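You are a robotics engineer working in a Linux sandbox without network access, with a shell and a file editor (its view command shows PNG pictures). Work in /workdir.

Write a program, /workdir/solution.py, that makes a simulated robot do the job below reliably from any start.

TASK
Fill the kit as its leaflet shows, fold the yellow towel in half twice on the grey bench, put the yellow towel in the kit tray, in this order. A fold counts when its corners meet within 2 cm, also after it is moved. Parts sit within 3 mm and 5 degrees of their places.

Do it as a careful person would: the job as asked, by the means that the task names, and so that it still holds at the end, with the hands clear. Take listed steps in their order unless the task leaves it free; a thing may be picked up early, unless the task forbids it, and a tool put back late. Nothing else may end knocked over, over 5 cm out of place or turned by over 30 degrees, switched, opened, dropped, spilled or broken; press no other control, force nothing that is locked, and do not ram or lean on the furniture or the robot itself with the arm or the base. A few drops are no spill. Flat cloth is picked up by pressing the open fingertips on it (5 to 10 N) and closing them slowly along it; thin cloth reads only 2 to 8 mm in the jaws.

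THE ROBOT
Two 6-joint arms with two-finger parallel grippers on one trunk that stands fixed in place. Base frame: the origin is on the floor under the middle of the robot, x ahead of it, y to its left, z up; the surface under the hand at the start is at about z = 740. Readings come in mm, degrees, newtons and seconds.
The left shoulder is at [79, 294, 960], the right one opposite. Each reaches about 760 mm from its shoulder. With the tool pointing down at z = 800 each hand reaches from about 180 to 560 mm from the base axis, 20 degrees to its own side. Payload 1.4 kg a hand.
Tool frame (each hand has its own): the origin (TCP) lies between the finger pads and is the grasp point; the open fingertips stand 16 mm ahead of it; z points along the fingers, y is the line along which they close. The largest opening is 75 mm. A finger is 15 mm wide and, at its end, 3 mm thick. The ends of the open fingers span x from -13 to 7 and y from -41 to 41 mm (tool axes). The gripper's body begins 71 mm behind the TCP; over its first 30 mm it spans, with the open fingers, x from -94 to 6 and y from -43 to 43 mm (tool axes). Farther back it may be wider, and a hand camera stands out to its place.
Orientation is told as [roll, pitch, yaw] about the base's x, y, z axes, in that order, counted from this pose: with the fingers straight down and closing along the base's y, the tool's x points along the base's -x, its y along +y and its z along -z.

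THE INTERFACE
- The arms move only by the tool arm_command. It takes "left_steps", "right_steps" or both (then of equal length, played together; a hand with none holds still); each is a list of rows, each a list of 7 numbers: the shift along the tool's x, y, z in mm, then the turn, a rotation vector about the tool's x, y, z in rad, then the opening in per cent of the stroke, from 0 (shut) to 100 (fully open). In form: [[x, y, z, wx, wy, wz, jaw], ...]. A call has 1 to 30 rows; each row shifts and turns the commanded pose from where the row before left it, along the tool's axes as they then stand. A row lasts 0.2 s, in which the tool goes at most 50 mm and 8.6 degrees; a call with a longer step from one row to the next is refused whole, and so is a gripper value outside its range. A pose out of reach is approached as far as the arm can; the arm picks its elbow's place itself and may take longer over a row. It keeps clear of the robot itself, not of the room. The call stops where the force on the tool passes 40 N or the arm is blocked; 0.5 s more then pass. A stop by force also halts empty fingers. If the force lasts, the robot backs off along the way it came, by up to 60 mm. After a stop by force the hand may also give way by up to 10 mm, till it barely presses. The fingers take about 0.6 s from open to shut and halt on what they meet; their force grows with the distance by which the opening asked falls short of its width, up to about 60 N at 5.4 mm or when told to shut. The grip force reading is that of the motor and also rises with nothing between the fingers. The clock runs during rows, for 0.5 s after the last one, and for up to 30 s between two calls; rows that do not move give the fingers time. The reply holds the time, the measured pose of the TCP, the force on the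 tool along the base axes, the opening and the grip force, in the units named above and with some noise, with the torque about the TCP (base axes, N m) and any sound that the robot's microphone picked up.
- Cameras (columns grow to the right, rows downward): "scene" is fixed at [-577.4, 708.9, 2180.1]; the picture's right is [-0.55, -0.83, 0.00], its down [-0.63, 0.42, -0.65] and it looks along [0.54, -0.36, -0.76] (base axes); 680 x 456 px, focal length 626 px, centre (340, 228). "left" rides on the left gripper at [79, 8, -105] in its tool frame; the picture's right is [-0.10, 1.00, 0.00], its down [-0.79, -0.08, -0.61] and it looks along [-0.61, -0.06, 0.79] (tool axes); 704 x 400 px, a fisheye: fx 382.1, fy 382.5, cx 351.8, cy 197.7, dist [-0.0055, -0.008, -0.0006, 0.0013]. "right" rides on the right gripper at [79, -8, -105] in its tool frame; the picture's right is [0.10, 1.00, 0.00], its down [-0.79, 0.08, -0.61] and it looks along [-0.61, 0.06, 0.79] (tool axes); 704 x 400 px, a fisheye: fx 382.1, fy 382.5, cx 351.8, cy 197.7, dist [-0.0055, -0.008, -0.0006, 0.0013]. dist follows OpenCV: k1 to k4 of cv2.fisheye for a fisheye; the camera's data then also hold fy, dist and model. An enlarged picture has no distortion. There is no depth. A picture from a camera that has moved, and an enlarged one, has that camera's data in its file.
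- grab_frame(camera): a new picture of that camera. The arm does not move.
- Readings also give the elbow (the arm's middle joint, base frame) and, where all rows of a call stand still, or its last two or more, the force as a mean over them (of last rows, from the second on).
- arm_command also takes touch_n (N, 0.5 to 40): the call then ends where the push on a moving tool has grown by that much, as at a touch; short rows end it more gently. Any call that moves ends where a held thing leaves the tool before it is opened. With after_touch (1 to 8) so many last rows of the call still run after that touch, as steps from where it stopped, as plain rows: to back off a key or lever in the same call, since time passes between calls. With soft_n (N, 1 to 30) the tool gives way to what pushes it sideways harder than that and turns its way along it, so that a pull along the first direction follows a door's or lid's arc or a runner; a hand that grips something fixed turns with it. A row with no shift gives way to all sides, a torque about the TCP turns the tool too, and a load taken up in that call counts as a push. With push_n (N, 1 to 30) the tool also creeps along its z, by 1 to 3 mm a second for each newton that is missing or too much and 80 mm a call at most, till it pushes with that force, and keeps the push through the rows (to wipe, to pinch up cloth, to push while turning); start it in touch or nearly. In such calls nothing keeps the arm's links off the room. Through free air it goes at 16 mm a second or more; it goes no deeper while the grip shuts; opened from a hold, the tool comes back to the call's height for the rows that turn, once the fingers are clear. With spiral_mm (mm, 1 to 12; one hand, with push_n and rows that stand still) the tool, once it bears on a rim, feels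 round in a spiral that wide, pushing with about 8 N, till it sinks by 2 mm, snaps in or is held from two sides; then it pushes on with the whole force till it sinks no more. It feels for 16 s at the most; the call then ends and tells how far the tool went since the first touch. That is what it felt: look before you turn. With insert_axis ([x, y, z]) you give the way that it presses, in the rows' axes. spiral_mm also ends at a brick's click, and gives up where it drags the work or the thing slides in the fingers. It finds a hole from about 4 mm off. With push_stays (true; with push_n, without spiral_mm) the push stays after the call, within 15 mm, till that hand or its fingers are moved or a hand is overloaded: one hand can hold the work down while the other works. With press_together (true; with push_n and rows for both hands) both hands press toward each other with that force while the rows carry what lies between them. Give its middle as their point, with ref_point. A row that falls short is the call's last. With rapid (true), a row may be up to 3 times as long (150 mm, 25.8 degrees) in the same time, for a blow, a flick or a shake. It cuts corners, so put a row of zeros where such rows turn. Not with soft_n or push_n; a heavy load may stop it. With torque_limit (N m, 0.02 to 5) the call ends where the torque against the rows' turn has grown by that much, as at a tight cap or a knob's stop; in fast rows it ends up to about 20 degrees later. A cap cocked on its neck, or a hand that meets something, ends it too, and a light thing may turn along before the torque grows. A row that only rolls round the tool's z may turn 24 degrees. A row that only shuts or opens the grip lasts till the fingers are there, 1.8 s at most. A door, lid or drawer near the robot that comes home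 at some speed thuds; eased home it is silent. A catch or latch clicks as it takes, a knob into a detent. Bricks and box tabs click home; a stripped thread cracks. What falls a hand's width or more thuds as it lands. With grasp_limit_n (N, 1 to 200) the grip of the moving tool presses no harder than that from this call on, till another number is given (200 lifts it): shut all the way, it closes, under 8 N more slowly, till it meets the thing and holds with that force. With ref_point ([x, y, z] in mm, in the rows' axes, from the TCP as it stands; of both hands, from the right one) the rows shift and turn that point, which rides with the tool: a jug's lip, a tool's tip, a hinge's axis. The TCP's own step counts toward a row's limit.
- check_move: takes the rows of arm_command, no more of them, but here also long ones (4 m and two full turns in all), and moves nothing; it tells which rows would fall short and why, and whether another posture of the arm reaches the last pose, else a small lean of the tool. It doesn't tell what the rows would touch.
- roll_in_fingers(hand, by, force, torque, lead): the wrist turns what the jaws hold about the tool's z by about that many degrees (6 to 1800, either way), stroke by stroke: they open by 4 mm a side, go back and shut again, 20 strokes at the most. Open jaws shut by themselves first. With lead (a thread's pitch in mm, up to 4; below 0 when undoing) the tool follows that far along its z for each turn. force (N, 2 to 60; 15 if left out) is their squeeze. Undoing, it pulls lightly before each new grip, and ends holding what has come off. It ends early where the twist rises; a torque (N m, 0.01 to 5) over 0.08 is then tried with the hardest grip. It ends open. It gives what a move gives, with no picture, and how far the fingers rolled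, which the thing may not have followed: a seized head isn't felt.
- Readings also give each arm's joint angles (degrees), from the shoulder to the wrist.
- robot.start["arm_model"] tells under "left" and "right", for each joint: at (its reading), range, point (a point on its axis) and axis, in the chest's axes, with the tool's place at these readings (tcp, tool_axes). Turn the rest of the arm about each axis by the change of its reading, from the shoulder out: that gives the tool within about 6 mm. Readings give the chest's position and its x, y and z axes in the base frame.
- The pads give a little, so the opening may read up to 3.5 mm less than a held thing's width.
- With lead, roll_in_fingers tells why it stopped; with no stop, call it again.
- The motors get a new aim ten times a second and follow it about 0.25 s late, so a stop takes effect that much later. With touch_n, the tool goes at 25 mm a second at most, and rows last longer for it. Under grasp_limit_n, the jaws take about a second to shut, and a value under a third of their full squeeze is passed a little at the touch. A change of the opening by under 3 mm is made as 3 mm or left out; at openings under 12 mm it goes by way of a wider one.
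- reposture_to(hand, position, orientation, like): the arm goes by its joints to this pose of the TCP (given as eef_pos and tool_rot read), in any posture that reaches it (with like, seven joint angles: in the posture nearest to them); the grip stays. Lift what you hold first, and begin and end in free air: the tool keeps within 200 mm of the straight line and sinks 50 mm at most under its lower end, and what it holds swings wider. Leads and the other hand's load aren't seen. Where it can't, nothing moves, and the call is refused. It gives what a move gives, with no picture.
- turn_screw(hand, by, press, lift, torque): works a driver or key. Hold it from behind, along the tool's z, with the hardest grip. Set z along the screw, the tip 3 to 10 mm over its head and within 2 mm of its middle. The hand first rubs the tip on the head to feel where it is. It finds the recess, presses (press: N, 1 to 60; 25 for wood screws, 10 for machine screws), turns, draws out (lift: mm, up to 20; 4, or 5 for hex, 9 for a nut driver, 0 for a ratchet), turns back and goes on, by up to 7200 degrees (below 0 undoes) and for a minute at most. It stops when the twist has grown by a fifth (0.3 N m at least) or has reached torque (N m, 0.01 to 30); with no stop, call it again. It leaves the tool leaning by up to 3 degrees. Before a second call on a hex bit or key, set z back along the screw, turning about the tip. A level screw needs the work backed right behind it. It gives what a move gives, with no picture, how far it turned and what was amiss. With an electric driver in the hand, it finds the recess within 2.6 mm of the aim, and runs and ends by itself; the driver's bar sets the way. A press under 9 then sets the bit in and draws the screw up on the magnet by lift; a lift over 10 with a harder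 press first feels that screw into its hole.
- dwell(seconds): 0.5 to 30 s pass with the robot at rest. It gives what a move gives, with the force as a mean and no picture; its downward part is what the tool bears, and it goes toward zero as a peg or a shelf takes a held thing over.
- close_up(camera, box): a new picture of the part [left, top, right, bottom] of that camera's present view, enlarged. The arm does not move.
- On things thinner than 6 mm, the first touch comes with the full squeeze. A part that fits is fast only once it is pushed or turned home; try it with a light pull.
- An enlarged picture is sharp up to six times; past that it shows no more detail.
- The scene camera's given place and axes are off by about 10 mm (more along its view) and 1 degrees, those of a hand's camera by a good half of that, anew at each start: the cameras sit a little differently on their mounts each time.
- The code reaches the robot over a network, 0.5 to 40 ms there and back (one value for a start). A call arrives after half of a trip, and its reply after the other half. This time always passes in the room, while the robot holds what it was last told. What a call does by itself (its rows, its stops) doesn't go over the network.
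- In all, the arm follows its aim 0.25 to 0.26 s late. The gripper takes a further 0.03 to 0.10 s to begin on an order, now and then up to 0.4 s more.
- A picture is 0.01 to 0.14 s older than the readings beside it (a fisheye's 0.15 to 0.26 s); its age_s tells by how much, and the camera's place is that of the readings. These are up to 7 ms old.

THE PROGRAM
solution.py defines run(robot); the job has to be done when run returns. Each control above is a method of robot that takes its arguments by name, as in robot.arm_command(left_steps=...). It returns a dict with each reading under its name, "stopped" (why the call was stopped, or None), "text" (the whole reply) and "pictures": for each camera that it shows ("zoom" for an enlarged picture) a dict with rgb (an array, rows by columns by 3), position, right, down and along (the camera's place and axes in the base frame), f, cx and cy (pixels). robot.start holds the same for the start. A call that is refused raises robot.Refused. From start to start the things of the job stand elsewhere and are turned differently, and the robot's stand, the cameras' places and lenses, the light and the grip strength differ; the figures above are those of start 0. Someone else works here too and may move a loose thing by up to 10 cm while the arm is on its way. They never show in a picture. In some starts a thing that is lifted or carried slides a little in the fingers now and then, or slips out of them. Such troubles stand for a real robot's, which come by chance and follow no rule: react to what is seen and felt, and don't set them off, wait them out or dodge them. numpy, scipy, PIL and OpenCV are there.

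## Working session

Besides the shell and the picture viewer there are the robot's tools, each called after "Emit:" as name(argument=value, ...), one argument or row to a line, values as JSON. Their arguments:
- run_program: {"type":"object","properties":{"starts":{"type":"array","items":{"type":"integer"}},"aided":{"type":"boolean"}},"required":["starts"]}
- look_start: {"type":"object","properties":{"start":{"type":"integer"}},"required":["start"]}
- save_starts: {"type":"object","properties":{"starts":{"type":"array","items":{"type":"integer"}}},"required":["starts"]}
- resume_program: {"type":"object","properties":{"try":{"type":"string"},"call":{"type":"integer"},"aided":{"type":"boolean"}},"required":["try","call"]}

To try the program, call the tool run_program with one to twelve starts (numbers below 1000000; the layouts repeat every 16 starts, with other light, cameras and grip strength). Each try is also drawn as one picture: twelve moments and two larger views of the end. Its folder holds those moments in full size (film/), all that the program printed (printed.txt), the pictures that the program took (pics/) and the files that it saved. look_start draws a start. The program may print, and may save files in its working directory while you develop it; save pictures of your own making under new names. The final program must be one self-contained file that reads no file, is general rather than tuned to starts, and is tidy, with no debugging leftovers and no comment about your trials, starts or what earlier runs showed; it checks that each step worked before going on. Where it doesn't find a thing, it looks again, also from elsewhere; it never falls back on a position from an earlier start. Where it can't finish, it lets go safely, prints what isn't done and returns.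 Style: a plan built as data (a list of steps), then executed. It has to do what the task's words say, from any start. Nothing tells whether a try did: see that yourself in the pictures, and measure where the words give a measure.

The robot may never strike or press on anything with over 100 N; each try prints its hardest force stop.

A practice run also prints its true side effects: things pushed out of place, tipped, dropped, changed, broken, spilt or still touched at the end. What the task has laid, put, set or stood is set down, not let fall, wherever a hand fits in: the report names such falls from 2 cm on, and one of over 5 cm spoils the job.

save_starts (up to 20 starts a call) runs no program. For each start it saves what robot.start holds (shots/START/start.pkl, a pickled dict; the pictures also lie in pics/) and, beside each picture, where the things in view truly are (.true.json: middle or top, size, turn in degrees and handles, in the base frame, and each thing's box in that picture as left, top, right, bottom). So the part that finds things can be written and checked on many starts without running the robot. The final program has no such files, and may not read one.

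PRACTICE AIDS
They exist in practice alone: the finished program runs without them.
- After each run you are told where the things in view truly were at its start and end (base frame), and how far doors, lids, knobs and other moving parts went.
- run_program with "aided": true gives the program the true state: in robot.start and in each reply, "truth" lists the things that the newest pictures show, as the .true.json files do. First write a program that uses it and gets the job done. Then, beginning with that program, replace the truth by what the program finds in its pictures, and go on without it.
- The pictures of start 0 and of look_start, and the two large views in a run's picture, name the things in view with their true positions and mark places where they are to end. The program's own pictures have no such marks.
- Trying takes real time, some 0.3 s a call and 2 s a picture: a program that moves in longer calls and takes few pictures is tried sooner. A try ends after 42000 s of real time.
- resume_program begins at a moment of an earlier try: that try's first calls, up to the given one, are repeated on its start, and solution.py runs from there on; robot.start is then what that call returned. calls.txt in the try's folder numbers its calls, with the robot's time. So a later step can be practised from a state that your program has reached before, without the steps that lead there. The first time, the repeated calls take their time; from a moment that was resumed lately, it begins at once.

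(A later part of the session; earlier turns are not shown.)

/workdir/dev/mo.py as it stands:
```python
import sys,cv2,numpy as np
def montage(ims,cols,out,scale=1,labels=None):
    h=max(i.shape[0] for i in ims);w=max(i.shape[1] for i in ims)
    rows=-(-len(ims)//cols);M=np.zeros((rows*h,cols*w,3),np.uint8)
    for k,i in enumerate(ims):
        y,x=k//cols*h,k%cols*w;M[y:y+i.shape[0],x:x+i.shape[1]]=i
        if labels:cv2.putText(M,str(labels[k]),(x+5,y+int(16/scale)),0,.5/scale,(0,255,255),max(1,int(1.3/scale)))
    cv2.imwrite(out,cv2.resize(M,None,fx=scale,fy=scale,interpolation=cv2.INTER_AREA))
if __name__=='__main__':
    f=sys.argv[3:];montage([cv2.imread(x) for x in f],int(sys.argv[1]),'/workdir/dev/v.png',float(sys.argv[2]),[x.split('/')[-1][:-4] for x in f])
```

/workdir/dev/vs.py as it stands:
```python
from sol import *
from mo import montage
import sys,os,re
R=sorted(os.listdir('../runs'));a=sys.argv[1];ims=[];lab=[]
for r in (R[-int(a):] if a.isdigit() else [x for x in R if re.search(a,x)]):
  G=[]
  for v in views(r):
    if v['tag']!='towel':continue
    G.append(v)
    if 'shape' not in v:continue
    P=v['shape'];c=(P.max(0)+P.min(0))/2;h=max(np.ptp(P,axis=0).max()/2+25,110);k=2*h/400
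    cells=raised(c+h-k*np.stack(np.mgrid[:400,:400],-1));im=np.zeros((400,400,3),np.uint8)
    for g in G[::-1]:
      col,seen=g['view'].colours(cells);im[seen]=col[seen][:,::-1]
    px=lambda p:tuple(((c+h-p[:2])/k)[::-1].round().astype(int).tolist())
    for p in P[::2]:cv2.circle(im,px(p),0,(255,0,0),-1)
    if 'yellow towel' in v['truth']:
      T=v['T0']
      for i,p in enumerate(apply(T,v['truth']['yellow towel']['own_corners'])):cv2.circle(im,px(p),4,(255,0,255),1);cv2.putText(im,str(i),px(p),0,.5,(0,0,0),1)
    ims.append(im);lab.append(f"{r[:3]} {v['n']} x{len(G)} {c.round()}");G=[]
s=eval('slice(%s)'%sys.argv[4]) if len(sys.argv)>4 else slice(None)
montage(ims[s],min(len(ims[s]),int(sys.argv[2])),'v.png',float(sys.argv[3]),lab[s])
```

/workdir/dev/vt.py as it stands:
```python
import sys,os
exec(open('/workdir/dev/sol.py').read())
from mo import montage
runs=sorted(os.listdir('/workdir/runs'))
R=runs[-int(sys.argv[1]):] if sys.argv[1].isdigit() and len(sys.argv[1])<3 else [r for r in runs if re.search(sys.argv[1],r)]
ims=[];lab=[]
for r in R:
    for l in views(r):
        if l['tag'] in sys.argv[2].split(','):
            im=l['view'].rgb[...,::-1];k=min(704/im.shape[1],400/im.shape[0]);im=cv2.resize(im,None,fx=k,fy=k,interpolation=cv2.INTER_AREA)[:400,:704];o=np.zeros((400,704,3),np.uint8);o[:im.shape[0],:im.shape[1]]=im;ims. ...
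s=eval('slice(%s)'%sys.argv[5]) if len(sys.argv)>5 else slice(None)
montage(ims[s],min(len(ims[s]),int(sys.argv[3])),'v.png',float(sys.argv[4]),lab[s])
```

```bash
cd /workdir/dev; python3 vs.py '^133_start(13|14)' 7 0.58
```

```text
(no output)
```

View /workdir/dev/v.png

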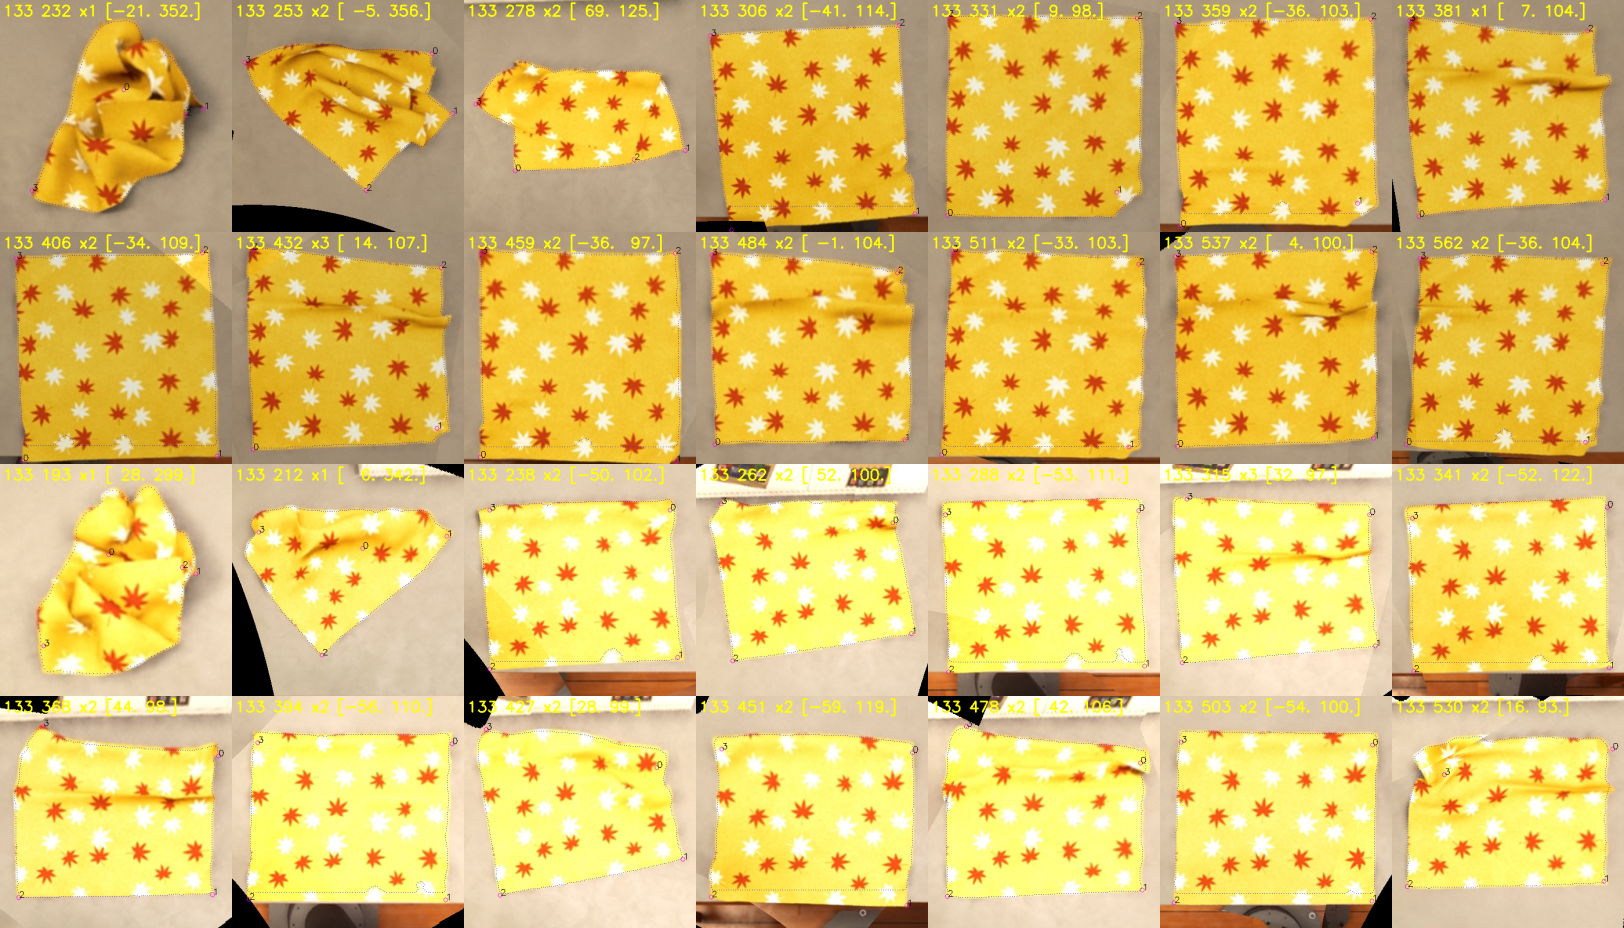

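```bash
cd /workdir; sed 's/\.\([] ,]\)/\1/g' runs/133_start13/out.txt | awk -F: '$1>400 && $1<490' | grep -v CP | cut -c1-140; cd dev; python3 vt.py '^133_start13' snap 3 0.6 6,12
```

```text
406: shape 0.91 [-38 109] 2 [307 315] 18 [-1, 3, 3, 8] [[-217,260,1],[-209,-54,1],[121,-31,15],[111,271,9]]
406: pair [81 -3 75 231] 234 181 ['r', 56, 9, 'l', -54, 0]
413: pinch 'r', 58, 0.2, 0.1, 2.3 'l', 58, 0.0, 0.7, 2.3
415: taut 257.26 240.38
415: release 39 ['r', 56, 15, 'l', -54, 9]
416: hung 2.3/20.2N z319 2.0/23.2N z324 [[-255,250,38],[-248,-59,57],[-216,-41,308],[-203,246,304]]
418: laid 2.3/20.7N z38 2.0/23.7N z40 [[-163,245,1],[-126,-51,1],[133,-44,26],[140,242,17]]
421: open 74.9/0.1N z3 74.9/0.1N z4 [[-150,261,1],[-116,-37,1],[166,-29,11],[174,275,23]]
424: free 0.0/44.4N z114 0.0/42.2N z119 [[-150,261,1],[-116,-37,1],[145,-43,7],[174,262,17]]
432: shape 0.9 [13 109] -178 [312 314] 29 [3, 4, 12, 26] [[-150,261,1],[-116,-37,1],[145,-43,7],[174,262,17]]
432: pair [-109 223 -100 -14] 237 2 ['l', 57, 0, 'r', -53, 0]
440: STOP stopped in row 10 left hand: the held thing left the tool; the commanded pose is now the measured one
441: pinch 'l', 58, -0.2, -0.4, 2.3 'r', 58, 0.2, -0.2, 2.6
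443: taut 258.67 235.35
443: release 35 ['l', 55, 0, 'r', -55, 0]
444: hung 2.0/31.3N z318 2.6/11.1N z317 [[187,230,296],[202,-28,294],[220,-55,58],[200,252,51]]
446: laid 2.0/31.8N z33 2.6/11.4N z34 [[-171,232,25],[-148,-16,7],[122,-43,7],[121,262,14]]
449: open 74.9/0.0N z3 74.9/0.1N z4 [[-194,266,0],[-208,-51,1],[118,-53,7],[115,254,15]]
452: free 0.0/45.7N z111 0.0/45.0N z111 [[-209,255,3],[-215,-55,-2],[115,-54,7],[115,253,15]]
459: shape 0.9 [-39 98] 0 [305 311] 13 [3, 6, -1, 3] [[-209,255,3],[-215,-55,-2],[115,-54,7],[115,253,15]]
459: pair [75 -20 78 217] 237 179 ['r', 54, 6, 'l', -56, 0]
466: pinch 'r', 58, -0.4, -0.5, 2.6 'l', 58, 0.5, 0.8, 2.6
468: taut 253.69 232.93
468: release 39 ['r', 56, 15, 'l', -55, 9]
469: hung 2.6/11.6N z320 2.6/11.6N z319 [[-285,261,52],[-231,-40,60],[-229,-16,319],[-211,229,304]]
471: laid 2.6/11.7N z34 2.6/11.1N z37 [[-150,262,4],[-150,-45,1],[117,-18,37],[131,227,14]]
474: open 74.6/0.0N z2 74.9/0.0N z4 [[-153,262,3],[-149,-45,1],[110,-11,2],[174,267,2]]
477: free 0.0/40.8N z116 0.0/41.0N z115 [[-156,261,3],[-149,-45,1],[121,-33,17],[150,266,9]]
484: shape 0.87 [-5 106] -180 [294 316] 21 [-2, 5, 7, 24] [[-156,261,3],[-149,-45,1],[121,-33,17],[150,266,9]]
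484: pair [-115 221 -112 -16] 237 1 ['l', 56, 0, 'r', -54, 0]
```

View /workdir/dev/v.png

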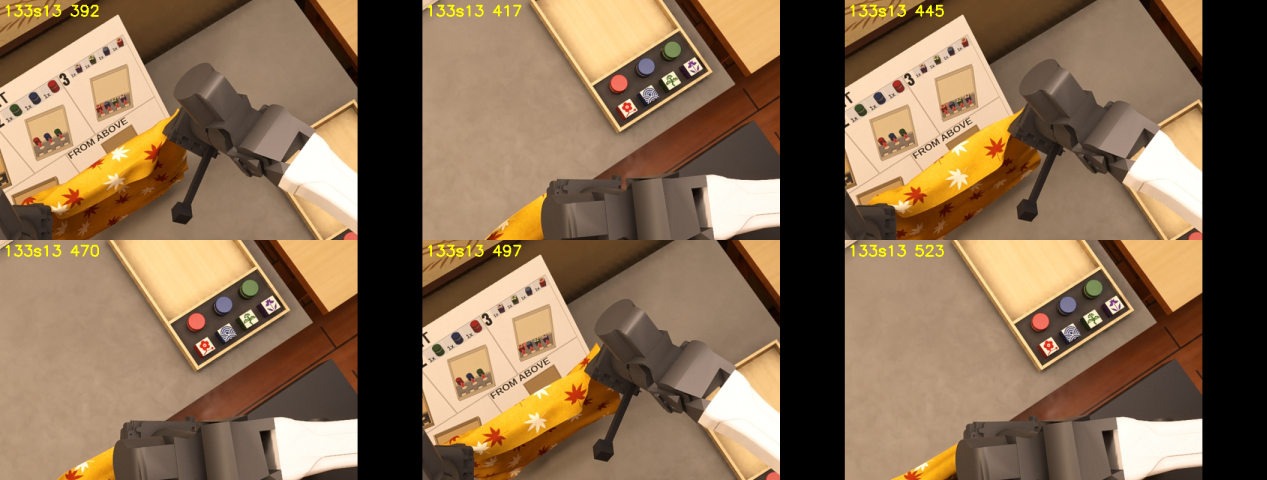

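```bash
cd /workdir/dev; python3 - <<'EOF'
s=open('vs.py').read()
s=s.replace("    ims.append(im);","""    for l in open(f'../runs/{r}/out.txt'):
      if l.startswith(f"{v['n']}: pair"):
        q=np.array(l.split('[')[1].split(']')[0].split(),float).reshape(2,2);cv2.line(im,px(q[0]),px(q[1]),(0,160,0),3)
    if os.environ.get('MAX') and cv2.contourArea(np.float32(P))/325**2>float(os.environ['MAX']):G=[];continue
    ims.append(im);""").replace('{r[:3]} {v','s{r[9:]} {v')
open('vs.py','w').write(s)
EOF
MAX=0.8 python3 vs.py '^133_start(0|6|11|15)$' 7 0.57 0,35
```

```text
(no output)
```

View /workdir/dev/v.png

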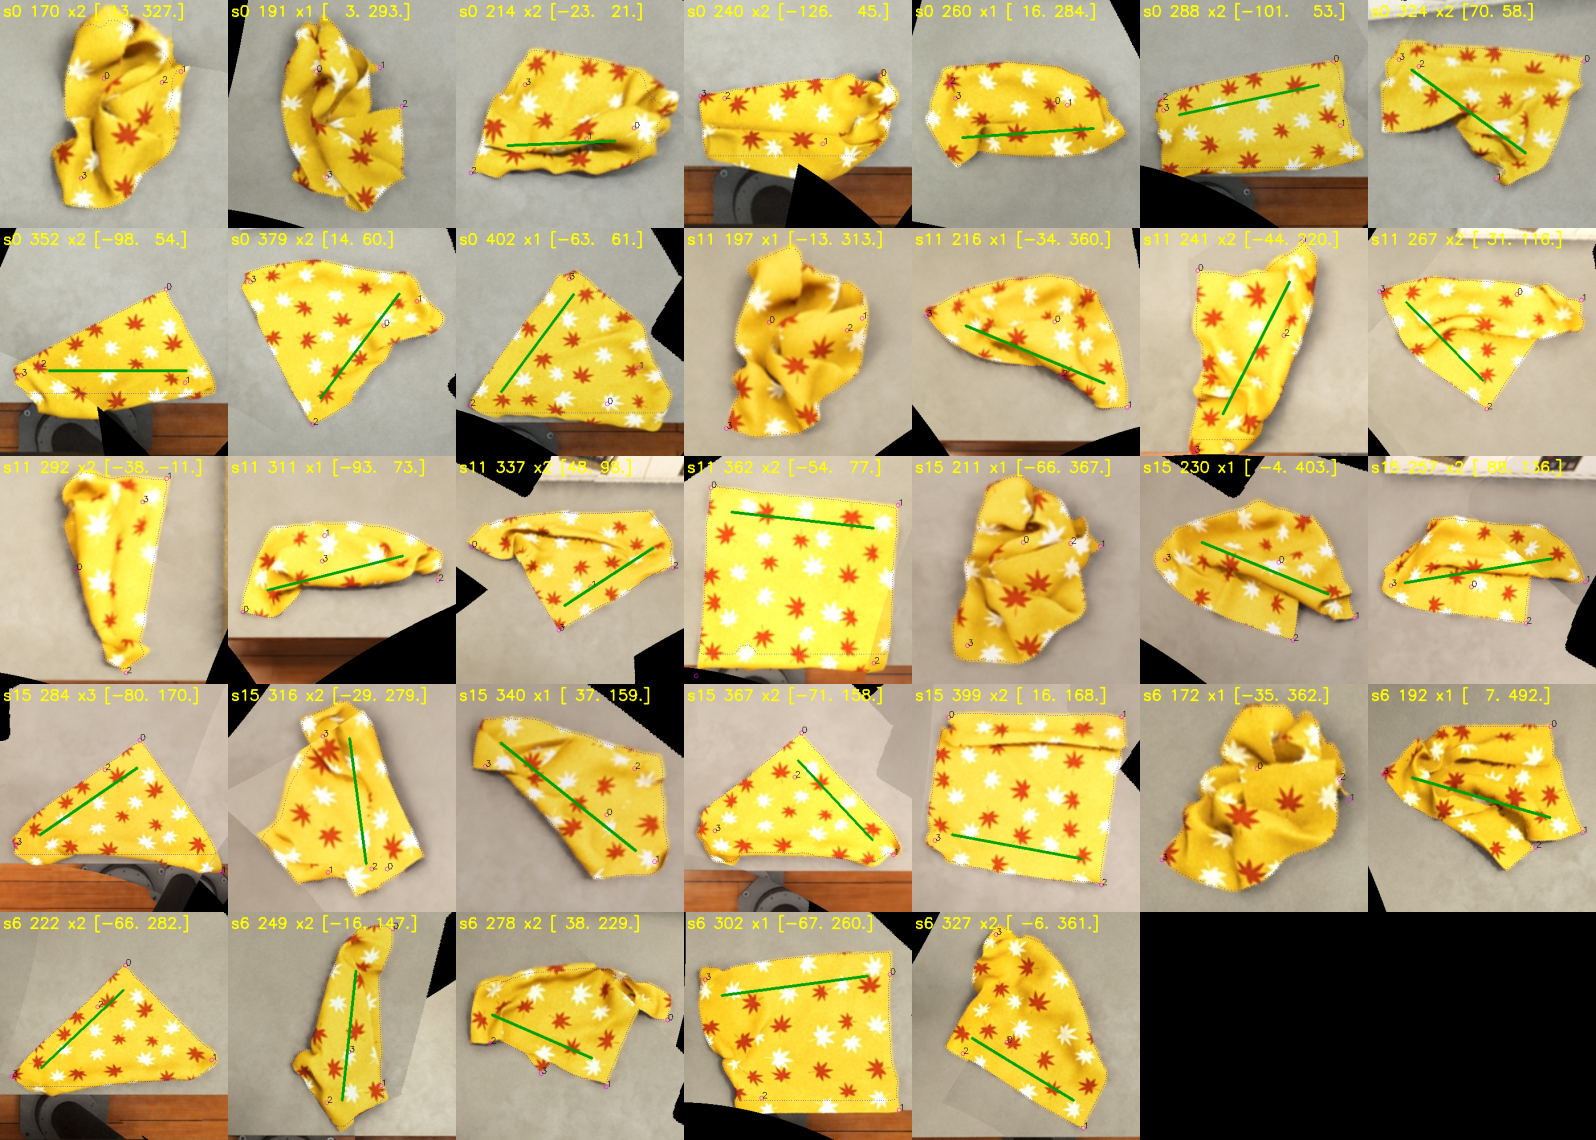

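```bash
cd /workdir; grep -c " hung " runs/133*/out.txt | awk -F: '{s+=$2}END{print s}'; for r in runs/133*; do grep -E -B6 " (hung) .*0\.[0-9]/[0-9.]+N z3" $r/out.txt | grep -E "pinch|STOP|taut|hung" | sed "s/^/${r:14} /; s/ \[\[.*//; s/; the commanded.*//" | cut -c1-90; done; grep -h " laid " runs/133*/out.txt | grep -cE " 0\.[0-9]/[0-9.]+N z[0-9]{2} "
```

```text
137
1 421: STOP stopped in row 10 right hand: the held thing left the tool
1 422: pinch 'l', 58, 0.8, 0.8, 2.5 'r', 58, 0.0, -0.2, 13.3
1 424: taut 285.01 268.05
1 425: STOP stopped in row 10 right hand: the held thing left the tool
1 426: hung 2.5/11.7N z318 0.0/0.1N z319
11 223: pinch 'l', 58, 0.6, 0.7, 2.7 'r', 58, -0.3, -0.3, 13.2
11 224: STOP stopped in row 20 right hand: the held thing left the tool
11 226: taut 290.98 292.96
11 227: hung 2.4/12.0N z318 0.0/0.0N z321
11 274: pinch 'l', 58, 0.2, 0.7, 12.9 'r', 58, -0.8, -1.0, 2.4
11 275: STOP stopped in row 14 left hand: the held thing left the tool
11 277: taut 237.48 237.13
11 278: hung 0.0/41.7N z321 2.4/12.9N z316
15 291: pinch 'r', 58, 0.8, 0.2, 0.0 'l', 58, 0.7, 0.7, 14.9
15 298: pinch 'r', 75, 0.7, 0.7, 14.4
15 299: STOP stopped in row 16 right hand: the held thing left the tool
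15 300: STOP stopped in row 1 right hand: the held thing left the tool
15 301: taut 256.14 256.19
15 302: hung 14.6/8.5N z322 0.0/40.9N z324
6 230: STOP stopped in row 8 left hand: the held thing left the tool
6 231: pinch 'r', 58, -0.4, 0.0, 2.4 'l', 58, 0.2, -0.4, 16.5
6 232: STOP stopped in row 5 left hand: the held thing left the tool
6 234: taut 260.26 261.78
6 235: hung 0.0/0.0N z320 2.4/12.1N z320
6 309: pinch 'r', 58, -0.5, -1.5, 14.3 'l', 58, 0.7, 1.8, 2.9
6 310: STOP stopped in row 5 right hand: the held thing left the tool
6 312: taut 276.59 275.92
6 313: hung 2.6/11.5N z320 0.0/7.7N z321
7
```

```bash
cd /workdir && wc -l src/* && cat src/a_base.py
```

```text
   495 src/a_base.py
   158 src/b_tray.py
   215 src/c_cell.py
   281 src/d_parts.py
    81 src/e_leaflet.py
   301 src/f_kit.py
   173 src/g_towel.py
   267 src/h_cloth.py
   219 src/i_fold.py
    83 src/j_plan.py
  2273 total
"""Fill the printing kit, fold the yellow towel twice and lay it in the kit tray.

Lengths are in mm. Places are given in the bench frame: its origin lies on the bench under the
middle of the tray as first found, x points to the tray's empty bay, y to the left and z up.
"""
import copy
import itertools
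import re
from collections import Counter
from dataclasses import dataclass
from typing import Callable

import cv2
import numpy as np
from scipy import ndimage
from scipy.optimize import least_squares, linear_sum_assignment
from scipy.spatial.transform import Rotation

HANDS = ("left", "right")
BENCH_HEIGHT = 740.0
STROKE = 75.0
FINGERTIP = 16.0
LONGEST_ROW = (49.0, 8.4)
UP = np.array([0.0, 0.0, 1.0])
FINGERS_DOWN = np.diag([-1.0, 1.0, -1.0])


class Failure(Exception):
    """A step that could not be done."""


# ---------------------------------------------------------------- geometry

def turn(vector):
    return Rotation.from_rotvec(vector).as_matrix()


def turn_vector(matrix):
    return Rotation.from_matrix(matrix).as_rotvec()


def yawed(degrees):
    return turn(np.radians(degrees) * UP)


def pose(position, axes=np.eye(3)):
    result = np.zeros(np.broadcast_shapes(np.shape(position)[:-1], axes.shape[:-2]) + (4, 4))
    result[..., :3, :3], result[..., :3, 3], result[..., 3, 3] = axes, position, 1
    return result


def twist(values):
    """The pose made of a shift and a rotation vector in degrees."""
    return pose(values[:3], turn(np.radians(values[3:])))


def inverse(frame):
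    return np.linalg.inv(frame)


def apply(frame, points):
    return np.asarray(points, float) @ frame[:3, :3].T + frame[:3, 3]


def apply_each(frames, points):
    return points @ np.swapaxes(frames[..., :3, :3], -1, -2) + frames[..., None, :3, 3]


def shifted(frame, shift):
    return pose(shift) @ frame


def at_height(frame, z):
    return shifted(frame, (z - frame[2, 3]) * UP)


def blend(first, second, share):
    axes = first[:3, :3] @ turn(share * turn_vector(first[:3, :3].T @ second[:3, :3]))
    return pose(first[:3, 3] + share * (second[:3, 3] - first[:3, 3]), axes)


def gap(first, second):
    """Distance and angle (degrees) between two poses."""
    step = inverse(first) @ second
    return length(step[:3, 3]), np.degrees(length(turn_vector(step[:3, :3])))


def length(vector):
    return np.linalg.norm(vector, axis=-1)


def unit(vector):
    return vector / (length(vector)[..., None] + 1e-12)


def outside(*excesses):
    """Distance from a box, given how far a point lies beyond each pair of its faces."""
    excess = np.stack(np.broadcast_arrays(*excesses), -1)
    return length(np.maximum(excess, 0)) + np.minimum(excess.max(-1), 0)


def left_of(vector):
    return np.stack([-vector[..., 1], vector[..., 0]], -1)


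def heading(vector):
    return np.degrees(np.arctan2(vector[..., 1], vector[..., 0]))


def toward(degrees):
    return np.stack([np.cos(np.radians(degrees)), np.sin(np.radians(degrees))], -1)


def wrapped(degrees, period=360):
    return (degrees + period / 2) % period - period / 2


def raised(xy, z=0.0):
    xy = np.asarray(xy, float)[..., :2]
    return np.concatenate([xy, np.full(xy.shape[:-1] + (1,), z)], -1)


def levelled(frame):
    """The frame as it would stand upright on the bench."""
    return pose(raised(frame[:3, 3]), yawed(heading(frame[:3, 0])))


def grid(low, high, step):
    xs, ys = (np.arange(a, b + step / 2, step) for a, b in zip(low, high))
    return np.stack(np.meshgrid(xs, ys, indexing="ij"), -1)


def hand_axes(yaw, lean=0.0, roll=0.0):
    """Fingers down, closing across `yaw`; they lean toward `yaw` and roll toward its left."""
    angles = np.stack(np.broadcast_arrays(yaw, roll, np.negative(lean)), -1)
    return Rotation.from_euler("ZXY", angles, degrees=True).as_matrix() @ FINGERS_DOWN


# ---------------------------------------------------------------- cameras

def sample(image, pixels):
    pixels = np.asarray(pixels, np.float32)
    rows = pixels.reshape(-1, 1, 2) if pixels.ndim == 2 else pixels
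    values = cv2.remap(image, rows[..., 0], rows[..., 1], cv2.INTER_LINEAR)
    return values[:, 0] if pixels.ndim == 2 else values


def gripper_hulls(opening, back=58):
    """Corner points of both fingers and of their rail, in the tool frame."""
    inner = opening / 2
    finger = np.array([[7, inner, 16], [7, inner + 3, 16], [-13, inner, 16], [-13, inner + 3, 16],
                       [7, inner, -52], [7, inner + 28, -52], [-back, inner, -52], [-back, inner + 28, -52]])
    half = max(inner + 28, 45)
    rail = np.array(list(itertools.product((7, -94), np.linspace(-half, half, 5), (-56, -100))))
    return [finger, finger * [1, -1, 1], rail]


class View:
    """A picture with its lens and its camera's pose."""

    def __init__(self, picture, frame=None):
        axes = np.array([picture["right"], picture["down"], picture["along"]]).T
        self.read_frame = pose(picture["position"], turn(turn_vector(axes)))
        self.frame = self.read_frame if frame is None else frame
        self.rgb = np.asarray(picture["rgb"], np.uint8)
        self.size = np.array(self.rgb.shape[1::-1])
        self.focal = np.array([picture["f"], picture.get("fy", picture["f"])])
        self.centre = np.array([picture["cx"], picture["cy"]]) - 0.5
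        self.fisheye = np.r_[picture["dist"][::-1], 1] if picture.get("model") == "fisheye" else None
        self.clear = np.ones(self.rgb.shape[:2], np.float32)

    @property
    def eye(self):
        return self.frame[:3, 3]

    def pixels(self, local):
        """Pixels of points given in the camera's own axes."""
        if self.fisheye is None:
            return local[..., :2] / np.maximum(local[..., 2:], 1.0) * self.focal + self.centre
        angle = np.arctan2(length(local[..., :2]), local[..., 2])[..., None]
        return unit(local[..., :2]) * angle * np.polyval(self.fisheye, angle ** 2) * self.focal + self.centre

    def project(self, points):
        return self.pixels(apply(inverse(self.frame), points))

    def rays(self, pixels):
        flat = (np.asarray(pixels, float) - self.centre) / self.focal
        radius = length(flat)[..., None]
        angle = np.arctan(radius)
        for _ in range(0 if self.fisheye is None else 6):
            angle = radius / np.polyval(self.fisheye, angle ** 2)
        return np.concatenate([unit(flat) * np.sin(angle), np.cos(angle)], -1) @ self.frame[:3, :3].T

    def onto(self, pixels, z):
        rays = self.rays(pixels)
        return self.eye + rays * (z - self.eye[2]) / np.minimum(rays[..., 2:], -1e-3)

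    def hide(self, points, margin):
        """Mark the outline of these points as hidden."""
        hull = cv2.convexHull(np.clip(self.project(points), -9000, 9000).astype(np.int32))
        cv2.fillConvexPoly(self.clear, hull, 0)
        cv2.polylines(self.clear, [hull], True, 0, max(1, int(2 * margin)))

    def colours(self, points):
        """The colour seen at each point, and whether the point is in plain view."""
        pixels = self.project(points)
        return sample(self.rgb, pixels), sample(self.clear, pixels) > 0.99


# ---------------------------------------------------------------- arms

class Arm:
    """Kinematics of one arm, with the errors of its readings as learnt from its camera.

    Angles are those of the six moving joints in radians, counted from a straight, level arm.
    """

    JOINTS = [0, 1, 3, 4, 5, 6]
    # Expected size of the errors: stand (mm, degrees), joints 2 to 6, camera mount, sag.
    ERROR_SIZE = np.array([60, 60, 4, 0.5, 0.5, 10, 0.5, 0.7, 3, 3, 3, 6, 6, 6, 0.5, 0.5, 0.5,
                           0.4, 0.4, 0.4, 0.3])
    USUAL_SAG = np.array([0.4, -0.2, 0.9, 0.4])
    STIFFNESS = np.array([80, 80, 80, 10, 10, 10]) * 1000.0
    FRICTION = np.radians([0.15, 0.4, 0.35, 0.28, 0.1, 0.2])
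    # Balls (tool frame x, y, z, radius) that the robot keeps off its own body.
    GUARD = np.array([[x, side * y, z, radius] for side in (-1, 1) for x, y, z, radius in (
        (-9, 3, 4, 32), (-80, 27, -65, 27), (-5, 35, -58, 21), (-94, 18, -97, 8),
        (91, 9, -127, 12), (-45, 0, -168, 35))])
    # Radii of the same balls, of the wrist's two motors and of the arm behind them, that the two arms keep apart.
    BALL_RADII = np.array([15, 9, 9, 12, 17, 43] * 2 + [42, 53] + [40] * 4 + [55] * 3)

    def __init__(self, hand, start):
        model = start["arm_model"][hand]
        chest = np.array(start["chest position"])
        points = np.array(model["point"])[self.JOINTS] + chest
        tool = pose(model["tcp"] + chest, turn(turn_vector(np.array(model["tool_axes"]).T)))
        wrist = points[5] + tool[:3, 2] * ((points[4] - points[5]) @ tool[:3, 2])
        self.hand = hand
        self.pivot = raised(points[0], points[1][2])
        self.links = length(np.diff([self.pivot, *points[1:4], wrist], axis=0))
        self.wrist = apply(inverse(tool), wrist)
        mirrored = -np.sign(model["axis"][0][2])
        travel = np.radians(np.array(model["range"]).T - model["at"])[:, self.JOINTS]
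        self.limits = self.inverse_kinematics(tool) + np.sort(travel * [mirrored, 1, 1, 1, mirrored, mirrored], 0)
        self.lens = View(start["pictures"][hand])
        self.jaw = STROKE
        self.note(start)
        self.forget_command()
        self.read_mount = inverse(self.read_tool) @ self.lens.read_frame
        self.rough_stand = pose(-BENCH_HEIGHT * UP)
        self.set_errors(np.zeros(len(self.ERROR_SIZE)))
        self.calibrated = False

    def note(self, reply):
        if self.hand + "_eef_pos" in reply:
            axes = Rotation.from_euler("xyz", reply[self.hand + "_tool_rot"], degrees=True).as_matrix()
            self.read_tool = pose(reply[self.hand + "_eef_pos"], axes @ FINGERS_DOWN)
            self.width, self.squeeze = reply[self.hand + "_width"], reply[self.hand + "_grip_force"]

    def forget_command(self):
        self.command, self.lead = self.read_tool, np.zeros(6)

    def rows_through(self, tools, openings):
        """Command rows through these poses, one each; every joint is led by as much as friction holds it back."""
        commands, last = [self.command], self.inverse_kinematics(self.command) - self.lead
        for angles in self.allowed(self.angles_for(np.array(tools))):
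            self.lead, last = np.clip(self.lead + 4 * (angles - last), -self.FRICTION, self.FRICTION), angles
            command = self.forward_kinematics(angles + self.lead)
            commands.append(blend(commands[-1], command, 1 / max(1, *np.divide(gap(commands[-1], command), LONGEST_ROW))))
        self.command = commands[-1]
        steps = inverse(commands[:-1]) @ commands[1:]
        jaws = np.broadcast_to(openings, len(tools)) * 100 / STROKE
        rows = np.c_[steps[:, :3, 3], turn_vector(steps[:, :3, :3]), np.clip(jaws, 0, 100)]
        return np.where(abs(rows) < 1e-8, 0, rows)

    def set_errors(self, errors):
        self.errors = errors
        self.stand = self.rough_stand @ pose(self.pivot) @ twist(errors[:6]) @ pose(-self.pivot)
        self.offsets = np.radians(np.r_[0, errors[6:11]])
        self.mount = self.read_mount @ twist(errors[11:17])
        self.sag = np.radians(self.USUAL_SAG + errors[17:])

    def inverse_kinematics(self, tool):
        wrist = tool[..., :3, :3] @ self.wrist + tool[..., :3, 3] - self.pivot
        azimuth = np.arctan2(wrist[..., 1], wrist[..., 0])
        axes = turn(-azimuth[..., None] * UP) @ tool[..., :3, :3] @ FINGERS_DOWN
        pitch = np.arctan2(axes[..., 0, 2], axes[..., 2, 2]) + np.pi / 2
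        offset, upper, fore, hand = self.links
        out = length(wrist[..., :2]) - offset - hand * np.cos(pitch)
        down = -wrist[..., 2] - hand * np.sin(pitch)
        elbow = np.arccos(np.clip((out ** 2 + down ** 2 - upper ** 2 - fore ** 2) / (2 * upper * fore), -1, 1))
        shoulder = np.arctan2(down, out) - np.arctan2(fore * np.sin(elbow), upper + fore * np.cos(elbow))
        return np.stack([-azimuth, shoulder, elbow, pitch - shoulder - elbow,
                         -np.arcsin(np.clip(axes[..., 1, 2], -1, 1)),
                         np.arctan2(axes[..., 1, 0], axes[..., 1, 1])], -1)

    def forward_kinematics(self, angles):
        slopes = np.cumsum(angles[..., 1:4], -1)
        out, down = self.links[0] + np.cos(slopes) @ self.links[1:], np.sin(slopes) @ self.links[1:]
        wrist = np.stack([out * np.cos(angles[..., 0]), -out * np.sin(angles[..., 0]), -down], -1)
        hand = Rotation.from_euler("YXZ", np.concatenate([slopes[..., 2:] - np.pi / 2, angles[..., 4:]], -1))
        axes = turn(-angles[..., :1] * UP) @ hand.as_matrix() @ FINGERS_DOWN
        return pose(self.pivot + wrist - axes @ self.wrist, axes)

    def deviation(self, angles):
        """True joint angles less the read ones."""
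        levers = np.cos(np.cumsum(angles[..., 1:4], -1))
        side, pitch = angles[..., 4], angles[..., 1:4].sum(-1)
        loads = np.stack([levers @ [1, 0.7, 0.3] - 1, levers[..., 1:] @ [1, 0.4] - 1,
                          levers[..., 2] * (0.4 + 0.6 * np.cos(side)), -np.sin(side) * np.sin(pitch)], -1)
        result = np.zeros_like(angles) + self.offsets
        result[..., 1:5] += self.sag * loads
        return result

    def true_pose(self, read_tool):
        angles = self.inverse_kinematics(read_tool)
        return self.stand @ self.forward_kinematics(angles + self.deviation(angles))

    def angles_for(self, tool):
        """The joint readings at which the tool truly has this pose."""
        angles = self.inverse_kinematics(inverse(self.stand) @ tool)
        return angles - self.deviation(angles - self.deviation(angles))

    def allowed(self, angles):
        """The nearest angles that keep off the joints' ends and off a stretched elbow."""
        return np.clip(angles, self.limits[0] + np.radians([1, 1, 22, 1, 1, 1]), self.limits[1] - np.radians(1))

    def slack(self, tool):
        """Degrees left to the nearest joint limit or to a stretched elbow; negative out of reach."""
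        angles = self.angles_for(np.asarray(tool))
        room = np.minimum(angles - self.limits[0], self.limits[1] - angles).min(-1)
        return np.degrees(np.minimum(room, angles[..., 2] - np.radians(16)))

    def body_room(self, tool):
        """Distance of the hand from the robot's own platform, shoulders and mast."""
        x, y, z = np.moveaxis(apply_each(inverse(self.stand) @ tool, self.GUARD[:, :3]), -1, 0)
        platform = outside(x - 158, abs(y) - 432, abs(z - 828) - 33)
        shoulders = outside(np.hypot(x - 60, abs(y) - 300) - 55, abs(z - 920) - 60)
        return (np.min([platform, shoulders, np.hypot(x, y) - 60], 0) - self.GUARD[:, 3]).min(-1)

    def balls(self, tools):
        """The middles of the balls that cover the hand and the arm, for each tool pose."""
        angles = self.angles_for(tools)
        slopes = np.cumsum(angles[:, 1:4], -1)
        slopes = np.c_[slopes, slopes[:, 2] - np.pi / 2]
        stations = np.subtract.outer([4, 2.15, 1.8, 1.6, 1.4, 1.2, 1, 0.75, 0.5], np.arange(4))
        links = (np.r_[self.links[1:], 64] * np.clip(stations, 0, 1)).T
        out, down = self.links[0] + np.cos(slopes) @ links, np.sin(slopes) @ links
        forearm = np.stack([out * np.cos(angles[:, :1]), -out * np.sin(angles[:, :1]), -down], -1)
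        return np.concatenate([apply_each(tools, self.GUARD[:, :3]), apply(self.stand, self.pivot + forearm)], 1)

    def preloaded(self, tool, force):
        """The pose to aim at so that the fingertips, held at `tool`, exert this force."""
        angles = self.angles_for(tool)
        tips = self.true_pose(self.forward_kinematics(angles + 1e-4 * np.eye(7, 6))) @ [0, 0, FINGERTIP, 1]
        torques = (tips[:6, :3] - tips[6, :3]) @ force / 1e-4
        return self.true_pose(self.forward_kinematics(angles + torques / self.STIFFNESS))

    @property
    def tool(self):
        return self.true_pose(self.read_tool)

    @property
    def aim(self):
        """Where the tool was last sent."""
        return self.true_pose(self.forward_kinematics(self.inverse_kinematics(self.command) - self.lead))

    @property
    def shoulder(self):
        return apply(self.stand, self.pivot)

    def bearing(self, point):
        return heading(np.asarray(point)[..., :2] - self.shoulder[:2])

    def outline(self, opening):
        """Points on the outside of the hand and its camera, in the tool frame."""
        camera = self.mount[:3, 3] + np.array(list(itertools.product((-18, 22), (-20, 20), (-24, 8))))
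        wrist = self.wrist + np.array(list(itertools.product((-55, 55), (-55, 55), (0,))))
        return np.vstack(gripper_hulls(opening) + [camera, wrist])

    def joint_path(self, tools):
        """Poses a row apart that lead through these poses with the joints turning evenly."""
        corners = self.allowed(self.angles_for(np.array(tools)))
        angles = np.vstack([np.linspace(*ends, 200) for ends in zip(corners, corners[1:])])
        fine = self.true_pose(self.forward_kinematics(angles))
        steps = inverse(fine[:-1]) @ fine[1:]
        effort = np.cumsum(np.maximum(length(steps[:, :3, 3]) / 38, length(turn_vector(steps[:, :3, :3])) / 0.11))
        return fine[1:][np.searchsorted(effort, np.linspace(0, effort[-1], int(effort[-1]) + 2)[1:])]

    def calibrate(self, sightings):
        """Fit the errors to pairs of read and true camera poses; returns each pair's misfit."""
        read, true = (np.array(frames) for frames in zip(*sightings))
        if len(sightings) == 1:
            self.rough_stand = levelled(true[0]) @ inverse(levelled(read[0])) @ pose(-BENCH_HEIGHT * UP)
        ahead = pose([0, 0, 220])

        def misfits(errors):
            self.set_errors(errors)
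            off = inverse(true @ ahead) @ self.true_pose(read @ inverse(self.read_mount)) @ self.mount @ ahead
            return np.c_[off[:, :3, 3] / 0.5, np.degrees(turn_vector(off[:, :3, :3])) / 0.15]

        def residuals(errors):
            return np.r_[misfits(errors).ravel(), errors / self.ERROR_SIZE]

        best = least_squares(residuals, self.errors, x_scale=self.ERROR_SIZE, method="lm", ftol=1e-4)
        return np.sqrt(np.mean(misfits(best.x) ** 2, 1))


def arms_apart(first, second):
    """The room between two arms, each given with its tool poses, for every pair of poses."""
    ones, others = (arm.balls(tools) for arm, tools in (first, second))
    distances = length(ones[:, None, :, None] - others[:, None])
    return (distances - np.add.outer(Arm.BALL_RADII, Arm.BALL_RADII)).min((2, 3))


class Rig:
    """Moves the arms and takes pictures, all in the bench frame."""

    def __init__(self, robot):
        self.robot = robot
        self.left, self.right = self.arms = [Arm(hand, robot.start) for hand in HANDS]

    def other(self, arm):
        return self.right if arm is self.left else self.left

    def call(self, control, **arguments):
        reply = getattr(self.robot, control)(**arguments)
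        for arm in self.arms:
            arm.note(reply)
        return reply

    def play(self, rows, **options):
        """Send rows for one or both arms; returns why they were stopped, if they were."""
        steps = {arm.hand + "_steps": values.tolist() for arm, values in rows.items()}
        reply = self.call("arm_command", **steps, **options)
        for arm, values in rows.items():
            arm.jaw = values[-1, 6] * STROKE / 100
            if reply["stopped"] or f"{arm.hand} hand out of reach" in reply["text"]:
                arm.forget_command()
        return reply["stopped"]

    def follow(self, paths, openings=None, **options):
        """Take each arm through its poses, a row each; cloth that brushes off the fingers does not end the move."""
        done, count = 0, max(map(len, paths.values()))
        jaws = openings or {arm: [arm.jaw] * count for arm in paths}
        while done < count:
            part = slice(done, done + 30)
            stopped = self.play({arm: arm.rows_through(paths[arm][part], jaws[arm][part]) for arm in paths}, **options)
            loss = re.search(r"row (\d+).*left the tool", stopped or "")
            if stopped and not loss:
                return
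            done += max(int(loss[1]) - 1, 1) if loss else 30

    def move(self, paths, step=39.0, rest=0, **options):
        """Take each arm in straight lines through its poses, the arms keeping time."""
        corners = {arm: [arm.aim, *path] for arm, path in paths.items()}
        fine = {arm: [] for arm in paths}
        for k in range(max(map(len, paths.values()))):
            spans = np.array([gap(*path[k:k + 2]) for path in corners.values()])
            count = max(1, int(np.ceil((spans / [step, 6.5]).max())))
            for arm, path in corners.items():
                fine[arm] += [blend(*path[k:k + 2], (i + 1) / count) for i in range(count)]
        self.follow({arm: path + path[-1:] * rest for arm, path in fine.items()}, **options)

    def settle(self, goals, tolerance=1.5, tries=3):
        """Make up for what friction leaves undone."""
        for _ in range(tries):
            misses = {arm: (goal - arm.tool)[:3, 3] for arm, goal in goals.items()}
            SETTLE.append(round(float(max(map(length, misses.values()))), 1))
            if max(map(length, misses.values())) <= tolerance:
                return
            self.move({arm: [shifted(arm.aim, 0.7 * miss)] for arm, miss in misses.items()}, step=3, rest=1)

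    def set_jaws(self, openings, **options):
        self.play({arm: np.array([[0] * 6 + [100 * openings[arm] / STROKE]] * 2) for arm in openings}, **options)

    def bear_down(self, arms, newtons):
        """Press on what the hands touch with this force."""
        self.move({arm: [arm.preloaded(arm.tool, -newtons * UP)] for arm in arms}, step=6, rest=1)

    def look(self, arm, at=None):
        """A picture from the hand's camera, enlarged round the points `at` if given."""
        if at is None:
            picture = self.call("grab_frame", camera=arm.hand)["pictures"][arm.hand]
        else:
            pixels = arm.lens.pixels(apply(inverse(arm.tool @ arm.mount), at))
            low = np.clip(pixels.min(0), 0, arm.lens.size - 40)
            high = np.clip(pixels.max(0), low + 40, arm.lens.size)
            box = [int(value) for value in (*low, *high)]
            picture = self.call("close_up", camera=arm.hand, box=box)["pictures"]["zoom"]
        view = View(picture)
        view.frame = arm.tool @ arm.mount @ inverse(arm.read_tool @ arm.read_mount) @ view.read_frame
        for hull in gripper_hulls(arm.width):
            view.hide(apply(arm.tool, hull), view.focal[0] * (0.02 if arm.calibrated else 0.06))
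        return view
```

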